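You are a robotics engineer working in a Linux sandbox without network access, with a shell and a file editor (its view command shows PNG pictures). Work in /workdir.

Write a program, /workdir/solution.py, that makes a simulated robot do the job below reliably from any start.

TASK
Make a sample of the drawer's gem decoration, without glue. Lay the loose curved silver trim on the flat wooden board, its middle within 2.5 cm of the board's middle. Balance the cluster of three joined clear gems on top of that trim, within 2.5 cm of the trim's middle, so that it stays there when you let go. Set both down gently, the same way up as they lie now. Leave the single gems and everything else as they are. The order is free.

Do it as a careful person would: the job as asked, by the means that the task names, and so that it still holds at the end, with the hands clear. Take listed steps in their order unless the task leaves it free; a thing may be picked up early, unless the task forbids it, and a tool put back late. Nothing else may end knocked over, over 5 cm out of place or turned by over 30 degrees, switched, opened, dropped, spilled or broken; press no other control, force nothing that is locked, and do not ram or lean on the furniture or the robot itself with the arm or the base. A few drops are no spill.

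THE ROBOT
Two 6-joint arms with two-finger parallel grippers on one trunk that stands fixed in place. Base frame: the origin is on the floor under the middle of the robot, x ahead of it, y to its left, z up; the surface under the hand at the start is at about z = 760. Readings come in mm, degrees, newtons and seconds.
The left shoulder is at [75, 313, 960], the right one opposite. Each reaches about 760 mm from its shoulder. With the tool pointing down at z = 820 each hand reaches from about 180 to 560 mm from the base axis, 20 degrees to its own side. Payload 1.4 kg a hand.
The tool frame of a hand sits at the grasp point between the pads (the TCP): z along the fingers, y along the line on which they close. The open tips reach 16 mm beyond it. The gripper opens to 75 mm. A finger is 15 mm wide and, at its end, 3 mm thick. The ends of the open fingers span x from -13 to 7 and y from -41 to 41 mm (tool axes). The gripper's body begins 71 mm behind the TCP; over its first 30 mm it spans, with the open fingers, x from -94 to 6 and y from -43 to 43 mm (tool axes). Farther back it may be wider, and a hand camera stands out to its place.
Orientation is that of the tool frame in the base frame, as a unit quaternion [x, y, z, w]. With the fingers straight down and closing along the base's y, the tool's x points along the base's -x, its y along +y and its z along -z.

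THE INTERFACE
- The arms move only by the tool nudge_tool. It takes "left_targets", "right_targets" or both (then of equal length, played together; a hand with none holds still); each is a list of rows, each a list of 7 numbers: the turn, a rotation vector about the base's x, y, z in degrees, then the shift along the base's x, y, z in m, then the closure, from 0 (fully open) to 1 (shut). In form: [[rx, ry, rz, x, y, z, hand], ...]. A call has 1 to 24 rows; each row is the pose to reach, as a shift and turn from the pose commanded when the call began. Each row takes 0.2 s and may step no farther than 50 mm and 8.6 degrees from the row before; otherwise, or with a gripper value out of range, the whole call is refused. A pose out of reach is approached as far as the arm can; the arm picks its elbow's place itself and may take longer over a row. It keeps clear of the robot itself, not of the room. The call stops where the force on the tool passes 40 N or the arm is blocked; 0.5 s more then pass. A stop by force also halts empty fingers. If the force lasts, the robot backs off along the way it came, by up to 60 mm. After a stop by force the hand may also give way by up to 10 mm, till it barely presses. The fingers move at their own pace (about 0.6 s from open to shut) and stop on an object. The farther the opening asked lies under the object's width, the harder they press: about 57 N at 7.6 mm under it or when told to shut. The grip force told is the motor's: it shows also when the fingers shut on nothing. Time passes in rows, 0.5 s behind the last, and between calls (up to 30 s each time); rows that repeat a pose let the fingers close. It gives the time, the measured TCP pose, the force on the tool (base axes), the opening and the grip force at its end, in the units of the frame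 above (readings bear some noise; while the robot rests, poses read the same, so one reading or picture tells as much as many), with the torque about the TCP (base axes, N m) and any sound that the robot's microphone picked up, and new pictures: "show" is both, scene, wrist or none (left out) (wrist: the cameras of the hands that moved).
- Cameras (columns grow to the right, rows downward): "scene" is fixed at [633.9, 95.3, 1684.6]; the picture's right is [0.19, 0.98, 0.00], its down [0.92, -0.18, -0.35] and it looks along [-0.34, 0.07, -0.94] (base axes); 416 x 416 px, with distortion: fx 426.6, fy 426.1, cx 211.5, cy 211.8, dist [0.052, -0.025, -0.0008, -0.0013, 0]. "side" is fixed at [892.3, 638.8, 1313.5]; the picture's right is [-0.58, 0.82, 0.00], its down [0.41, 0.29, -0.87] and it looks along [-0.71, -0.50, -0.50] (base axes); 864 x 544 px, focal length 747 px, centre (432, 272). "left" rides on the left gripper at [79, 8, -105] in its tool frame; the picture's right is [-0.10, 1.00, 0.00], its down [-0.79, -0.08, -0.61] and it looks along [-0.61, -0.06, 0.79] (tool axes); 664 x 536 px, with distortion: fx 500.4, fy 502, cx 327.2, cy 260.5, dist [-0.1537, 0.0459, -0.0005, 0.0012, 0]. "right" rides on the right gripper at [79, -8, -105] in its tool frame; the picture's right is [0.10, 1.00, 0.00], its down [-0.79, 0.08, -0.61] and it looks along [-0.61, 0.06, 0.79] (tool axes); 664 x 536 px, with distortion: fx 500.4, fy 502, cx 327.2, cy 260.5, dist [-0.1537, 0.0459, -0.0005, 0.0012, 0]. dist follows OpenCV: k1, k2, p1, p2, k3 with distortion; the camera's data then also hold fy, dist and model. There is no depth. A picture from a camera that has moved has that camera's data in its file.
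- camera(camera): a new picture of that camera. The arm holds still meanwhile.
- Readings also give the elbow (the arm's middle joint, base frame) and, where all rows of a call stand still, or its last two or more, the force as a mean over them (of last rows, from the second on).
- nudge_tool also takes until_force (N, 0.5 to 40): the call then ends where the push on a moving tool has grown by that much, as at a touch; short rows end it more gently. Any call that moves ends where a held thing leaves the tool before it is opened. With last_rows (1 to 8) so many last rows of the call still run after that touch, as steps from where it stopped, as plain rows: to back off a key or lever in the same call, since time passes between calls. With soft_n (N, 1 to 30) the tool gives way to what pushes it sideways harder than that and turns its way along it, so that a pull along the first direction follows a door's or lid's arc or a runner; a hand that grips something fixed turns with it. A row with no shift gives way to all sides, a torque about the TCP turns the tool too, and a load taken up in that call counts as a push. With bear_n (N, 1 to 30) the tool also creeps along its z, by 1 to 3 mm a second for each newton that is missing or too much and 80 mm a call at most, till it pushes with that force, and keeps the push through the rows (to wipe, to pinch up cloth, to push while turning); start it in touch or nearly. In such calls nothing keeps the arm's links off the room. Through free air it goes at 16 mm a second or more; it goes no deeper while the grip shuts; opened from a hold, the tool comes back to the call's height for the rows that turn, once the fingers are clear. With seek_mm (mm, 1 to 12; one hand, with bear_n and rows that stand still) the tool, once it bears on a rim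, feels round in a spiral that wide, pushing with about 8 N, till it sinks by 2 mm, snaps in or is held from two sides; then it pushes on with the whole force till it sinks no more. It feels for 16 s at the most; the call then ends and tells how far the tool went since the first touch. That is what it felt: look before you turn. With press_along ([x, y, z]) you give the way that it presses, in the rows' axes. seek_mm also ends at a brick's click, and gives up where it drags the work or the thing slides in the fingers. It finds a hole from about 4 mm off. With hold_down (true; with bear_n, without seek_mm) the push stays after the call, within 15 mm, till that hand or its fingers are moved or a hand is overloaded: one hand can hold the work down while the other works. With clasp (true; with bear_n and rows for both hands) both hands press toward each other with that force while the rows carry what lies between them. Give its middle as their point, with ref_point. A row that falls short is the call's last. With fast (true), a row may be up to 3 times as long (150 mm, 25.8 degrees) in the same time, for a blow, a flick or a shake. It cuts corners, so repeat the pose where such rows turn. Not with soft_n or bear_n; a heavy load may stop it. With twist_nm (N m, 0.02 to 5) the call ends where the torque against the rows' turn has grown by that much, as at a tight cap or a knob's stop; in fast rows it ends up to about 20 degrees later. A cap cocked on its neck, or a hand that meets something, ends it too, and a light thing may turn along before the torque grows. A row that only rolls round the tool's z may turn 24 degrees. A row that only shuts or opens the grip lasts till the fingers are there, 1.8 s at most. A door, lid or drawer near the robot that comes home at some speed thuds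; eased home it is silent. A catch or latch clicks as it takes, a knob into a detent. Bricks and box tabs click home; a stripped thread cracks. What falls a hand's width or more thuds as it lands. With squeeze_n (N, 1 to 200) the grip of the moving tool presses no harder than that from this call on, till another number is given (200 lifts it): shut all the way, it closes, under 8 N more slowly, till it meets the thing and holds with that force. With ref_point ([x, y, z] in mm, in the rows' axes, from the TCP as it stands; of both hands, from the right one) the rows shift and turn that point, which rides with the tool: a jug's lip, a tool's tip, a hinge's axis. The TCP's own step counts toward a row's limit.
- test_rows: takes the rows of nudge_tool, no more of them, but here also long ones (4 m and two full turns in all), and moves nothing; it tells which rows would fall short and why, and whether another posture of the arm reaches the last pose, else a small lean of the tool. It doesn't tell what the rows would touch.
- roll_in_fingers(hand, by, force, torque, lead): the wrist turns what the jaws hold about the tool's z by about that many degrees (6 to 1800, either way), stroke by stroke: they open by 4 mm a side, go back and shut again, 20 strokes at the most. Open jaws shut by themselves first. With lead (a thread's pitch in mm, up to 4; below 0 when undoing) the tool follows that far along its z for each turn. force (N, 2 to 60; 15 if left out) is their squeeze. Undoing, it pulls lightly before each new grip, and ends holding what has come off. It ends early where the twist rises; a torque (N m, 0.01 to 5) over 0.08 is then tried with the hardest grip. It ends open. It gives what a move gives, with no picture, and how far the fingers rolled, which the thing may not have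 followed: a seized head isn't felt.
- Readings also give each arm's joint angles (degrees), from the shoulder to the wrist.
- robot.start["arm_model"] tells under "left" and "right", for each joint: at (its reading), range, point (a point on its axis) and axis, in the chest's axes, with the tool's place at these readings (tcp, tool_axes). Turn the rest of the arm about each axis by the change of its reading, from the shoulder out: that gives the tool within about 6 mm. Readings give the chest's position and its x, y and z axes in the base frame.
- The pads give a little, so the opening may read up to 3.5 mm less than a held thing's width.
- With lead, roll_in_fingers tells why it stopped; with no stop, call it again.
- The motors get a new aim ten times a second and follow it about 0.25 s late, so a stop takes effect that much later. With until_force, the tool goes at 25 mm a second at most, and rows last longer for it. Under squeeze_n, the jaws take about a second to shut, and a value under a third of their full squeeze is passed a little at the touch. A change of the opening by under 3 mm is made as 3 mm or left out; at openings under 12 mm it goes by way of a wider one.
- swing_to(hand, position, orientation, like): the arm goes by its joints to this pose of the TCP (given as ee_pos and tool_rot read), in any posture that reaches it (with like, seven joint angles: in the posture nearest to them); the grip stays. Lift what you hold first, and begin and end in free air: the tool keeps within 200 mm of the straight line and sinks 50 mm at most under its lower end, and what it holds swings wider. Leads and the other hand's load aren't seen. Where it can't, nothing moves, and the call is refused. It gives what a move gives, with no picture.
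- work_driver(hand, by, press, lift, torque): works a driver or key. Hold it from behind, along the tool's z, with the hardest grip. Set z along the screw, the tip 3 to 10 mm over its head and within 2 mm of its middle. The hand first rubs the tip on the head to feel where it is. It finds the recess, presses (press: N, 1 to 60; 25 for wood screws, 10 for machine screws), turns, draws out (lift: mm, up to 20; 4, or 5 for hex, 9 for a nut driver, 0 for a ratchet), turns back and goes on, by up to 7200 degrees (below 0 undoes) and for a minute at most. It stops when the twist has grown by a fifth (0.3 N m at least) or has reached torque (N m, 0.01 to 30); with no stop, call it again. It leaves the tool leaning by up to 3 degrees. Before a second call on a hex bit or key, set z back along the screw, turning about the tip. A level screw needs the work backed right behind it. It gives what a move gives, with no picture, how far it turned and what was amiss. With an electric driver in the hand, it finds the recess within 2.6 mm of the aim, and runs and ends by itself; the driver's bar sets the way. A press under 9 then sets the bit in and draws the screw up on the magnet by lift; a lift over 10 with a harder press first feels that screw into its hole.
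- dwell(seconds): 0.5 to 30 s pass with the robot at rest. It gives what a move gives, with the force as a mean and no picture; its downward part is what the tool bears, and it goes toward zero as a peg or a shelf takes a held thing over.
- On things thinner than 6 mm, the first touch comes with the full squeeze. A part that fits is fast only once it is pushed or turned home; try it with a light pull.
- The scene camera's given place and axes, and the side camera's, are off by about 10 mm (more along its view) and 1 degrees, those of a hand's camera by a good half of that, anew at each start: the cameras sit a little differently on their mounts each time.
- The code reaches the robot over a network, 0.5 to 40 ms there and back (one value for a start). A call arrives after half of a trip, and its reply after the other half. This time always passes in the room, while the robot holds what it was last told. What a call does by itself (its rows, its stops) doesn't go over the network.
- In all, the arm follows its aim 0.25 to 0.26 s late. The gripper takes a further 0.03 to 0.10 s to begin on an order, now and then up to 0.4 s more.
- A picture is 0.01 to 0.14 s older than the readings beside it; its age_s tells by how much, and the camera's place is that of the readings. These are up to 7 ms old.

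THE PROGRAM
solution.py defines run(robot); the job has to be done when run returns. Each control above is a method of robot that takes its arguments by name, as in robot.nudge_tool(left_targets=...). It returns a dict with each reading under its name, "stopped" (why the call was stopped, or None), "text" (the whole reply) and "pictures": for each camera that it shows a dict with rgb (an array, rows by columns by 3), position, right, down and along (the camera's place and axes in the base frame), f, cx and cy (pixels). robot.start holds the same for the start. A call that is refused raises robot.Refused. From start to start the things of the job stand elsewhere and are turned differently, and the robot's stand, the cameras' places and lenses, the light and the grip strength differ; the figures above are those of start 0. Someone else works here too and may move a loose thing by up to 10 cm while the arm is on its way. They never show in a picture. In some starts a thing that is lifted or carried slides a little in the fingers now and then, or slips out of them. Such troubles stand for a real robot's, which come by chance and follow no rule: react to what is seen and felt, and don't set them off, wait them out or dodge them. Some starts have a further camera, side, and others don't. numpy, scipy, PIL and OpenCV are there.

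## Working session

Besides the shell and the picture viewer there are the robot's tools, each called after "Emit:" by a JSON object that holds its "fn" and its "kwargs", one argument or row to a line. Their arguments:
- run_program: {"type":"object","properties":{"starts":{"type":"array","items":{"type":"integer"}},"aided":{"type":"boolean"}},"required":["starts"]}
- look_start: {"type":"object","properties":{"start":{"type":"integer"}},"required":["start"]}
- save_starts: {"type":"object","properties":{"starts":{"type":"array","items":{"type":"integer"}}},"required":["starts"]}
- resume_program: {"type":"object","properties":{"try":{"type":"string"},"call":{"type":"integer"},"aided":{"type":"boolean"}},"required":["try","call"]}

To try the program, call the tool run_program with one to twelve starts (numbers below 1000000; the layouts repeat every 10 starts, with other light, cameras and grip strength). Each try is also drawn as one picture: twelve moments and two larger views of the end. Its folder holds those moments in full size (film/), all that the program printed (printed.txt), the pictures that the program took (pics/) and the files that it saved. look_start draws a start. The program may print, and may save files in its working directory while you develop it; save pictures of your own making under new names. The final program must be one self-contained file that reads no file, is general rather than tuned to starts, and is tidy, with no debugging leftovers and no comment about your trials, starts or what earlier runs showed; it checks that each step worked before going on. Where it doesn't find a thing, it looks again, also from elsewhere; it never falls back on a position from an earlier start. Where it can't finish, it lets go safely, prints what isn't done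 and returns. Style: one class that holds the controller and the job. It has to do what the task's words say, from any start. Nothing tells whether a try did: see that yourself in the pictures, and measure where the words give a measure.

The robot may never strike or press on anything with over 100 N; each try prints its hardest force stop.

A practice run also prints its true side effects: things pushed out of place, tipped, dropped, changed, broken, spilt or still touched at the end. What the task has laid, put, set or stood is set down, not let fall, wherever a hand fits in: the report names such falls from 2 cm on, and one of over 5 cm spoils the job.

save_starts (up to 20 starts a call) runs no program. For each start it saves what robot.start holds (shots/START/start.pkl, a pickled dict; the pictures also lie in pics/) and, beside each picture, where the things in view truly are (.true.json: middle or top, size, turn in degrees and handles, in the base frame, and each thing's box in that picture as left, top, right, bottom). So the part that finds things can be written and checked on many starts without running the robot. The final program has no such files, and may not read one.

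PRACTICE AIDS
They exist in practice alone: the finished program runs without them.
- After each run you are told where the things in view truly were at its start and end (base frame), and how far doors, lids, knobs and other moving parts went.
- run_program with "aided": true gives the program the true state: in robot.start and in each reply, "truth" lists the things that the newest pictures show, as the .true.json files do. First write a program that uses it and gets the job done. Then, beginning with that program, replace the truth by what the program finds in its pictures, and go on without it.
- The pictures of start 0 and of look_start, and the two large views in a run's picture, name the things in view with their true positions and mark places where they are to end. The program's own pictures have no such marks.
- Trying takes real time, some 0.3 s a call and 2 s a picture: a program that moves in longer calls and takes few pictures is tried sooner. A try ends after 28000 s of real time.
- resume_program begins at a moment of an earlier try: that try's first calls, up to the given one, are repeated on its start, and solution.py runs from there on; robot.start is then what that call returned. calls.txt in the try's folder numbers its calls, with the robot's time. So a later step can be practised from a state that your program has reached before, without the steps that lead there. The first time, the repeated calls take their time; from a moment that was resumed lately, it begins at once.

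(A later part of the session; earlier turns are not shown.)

View /tmp/s.png

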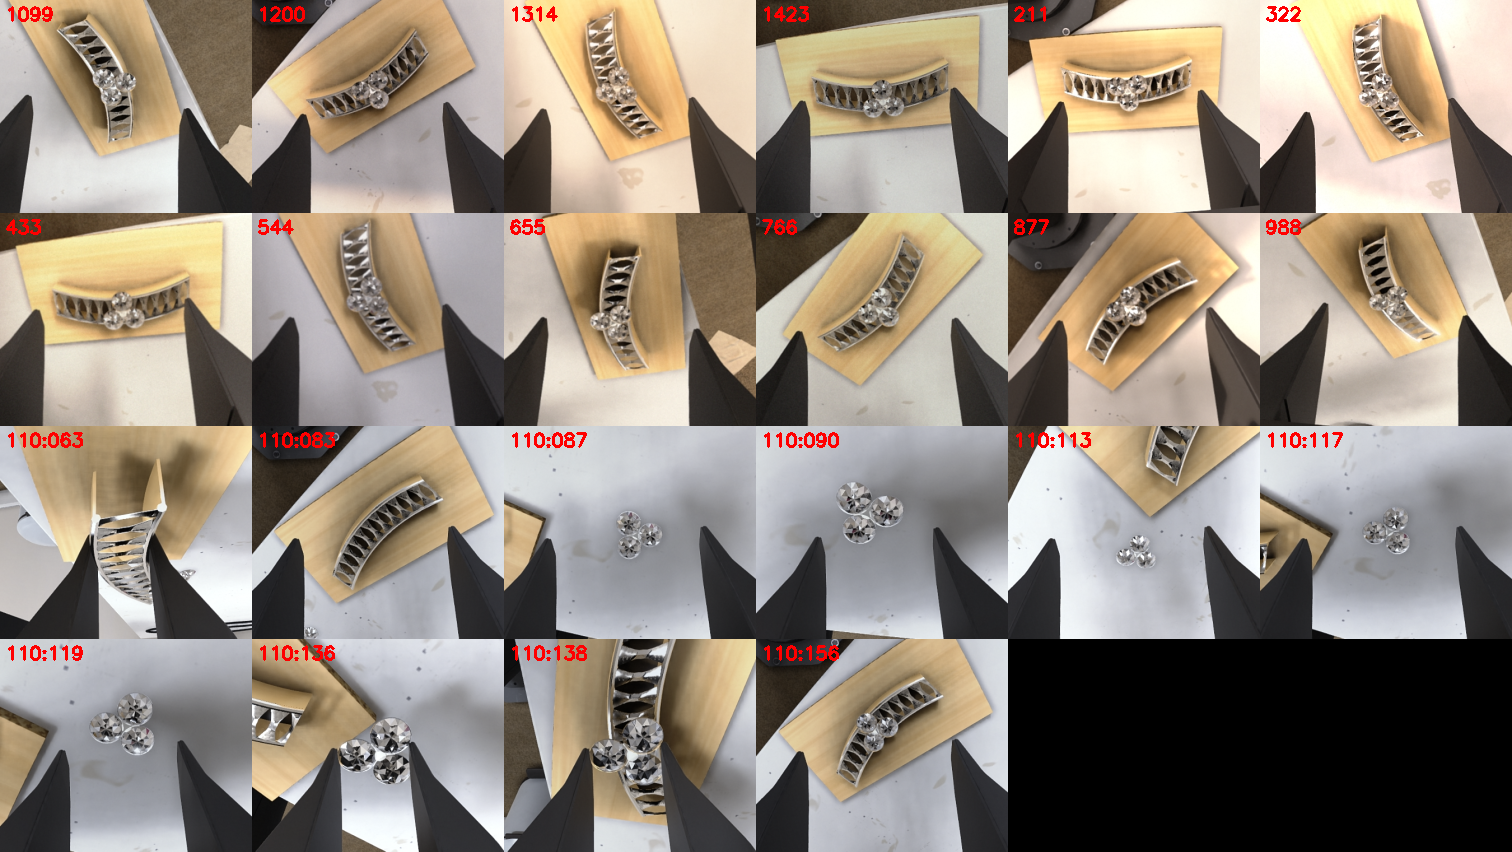

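```bash
cd /workdir && cmp solution.py dev/sol_v6.py && echo identical && python3 -m py_compile solution.py && echo compiles && wc -l solution.py && grep -nE "^class |^def |^import |^from " solution.py; grep -nE "open\(|truth|pickle|imwrite|\.save\(" solution.py || echo "no file access or truth use"
```

```text
identical
compiles
1061 solution.py
7:from functools import cache
8:from itertools import cycle
9:from types import SimpleNamespace
11:import cv2
12:import numpy as np
13:from scipy.spatial.transform import Rotation
49:def turn(vector):
54:def apply(matrix, vector):
58:def back(matrix):
62:def wrap(angle, period=360):
66:def stack(*columns):
70:def place(pose, points):
78:def lifted(points, third):
82:def compose(pose, inner):
86:def invert(pose):
90:def raised(stance, by):
94:def tool_pose(stances):
100:def picture_axes(picture):
104:def forward(arm, angles):
116:def inverse(arm, pos, rot, angles=None):
131:def true_tool(arm, errors, angles, pos, rot):
143:def mount(arm, errors):
147:def true_camera(view, errors):
153:def to_pixels(view, rays):
162:def hide(view, rays):
166:def rectify(view, pose, z, points):
173:def grid(cells, size):
177:def blur(image, sigma):
181:def soft(depth, width=1.0):
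185:def ridge(offset):
189:def contrast(plus, minus):
193:def board_depth(points):
197:def trim_depth(points):
201:def on_arc(along):
205:def nearest_gem(points):
210:def cluster_depth(points):
214:def wood_features(rgb, clear, size):
221:def texture_features(rgb, clear, size):
232:def board_pattern(points, spin):
237:def trim_pattern(points, spin):
251:def cluster_pattern(points, spin):
290:def template(name, size, yaw, any_yaw):
300:def match(view, name, pose, floor, slack, any_yaw=False):
326:def without(view, name, pose, floor):
337:def sparkles(view, pose, floor):
346:def perched_cluster(view, trim):
369:def board_marks(view, pose):
398:def pose_marks(name, pose):
405:def fingertip_pixels(pictures, expected):
418:class GemSample:
1060:def run(robot):
no file access or truth use
```

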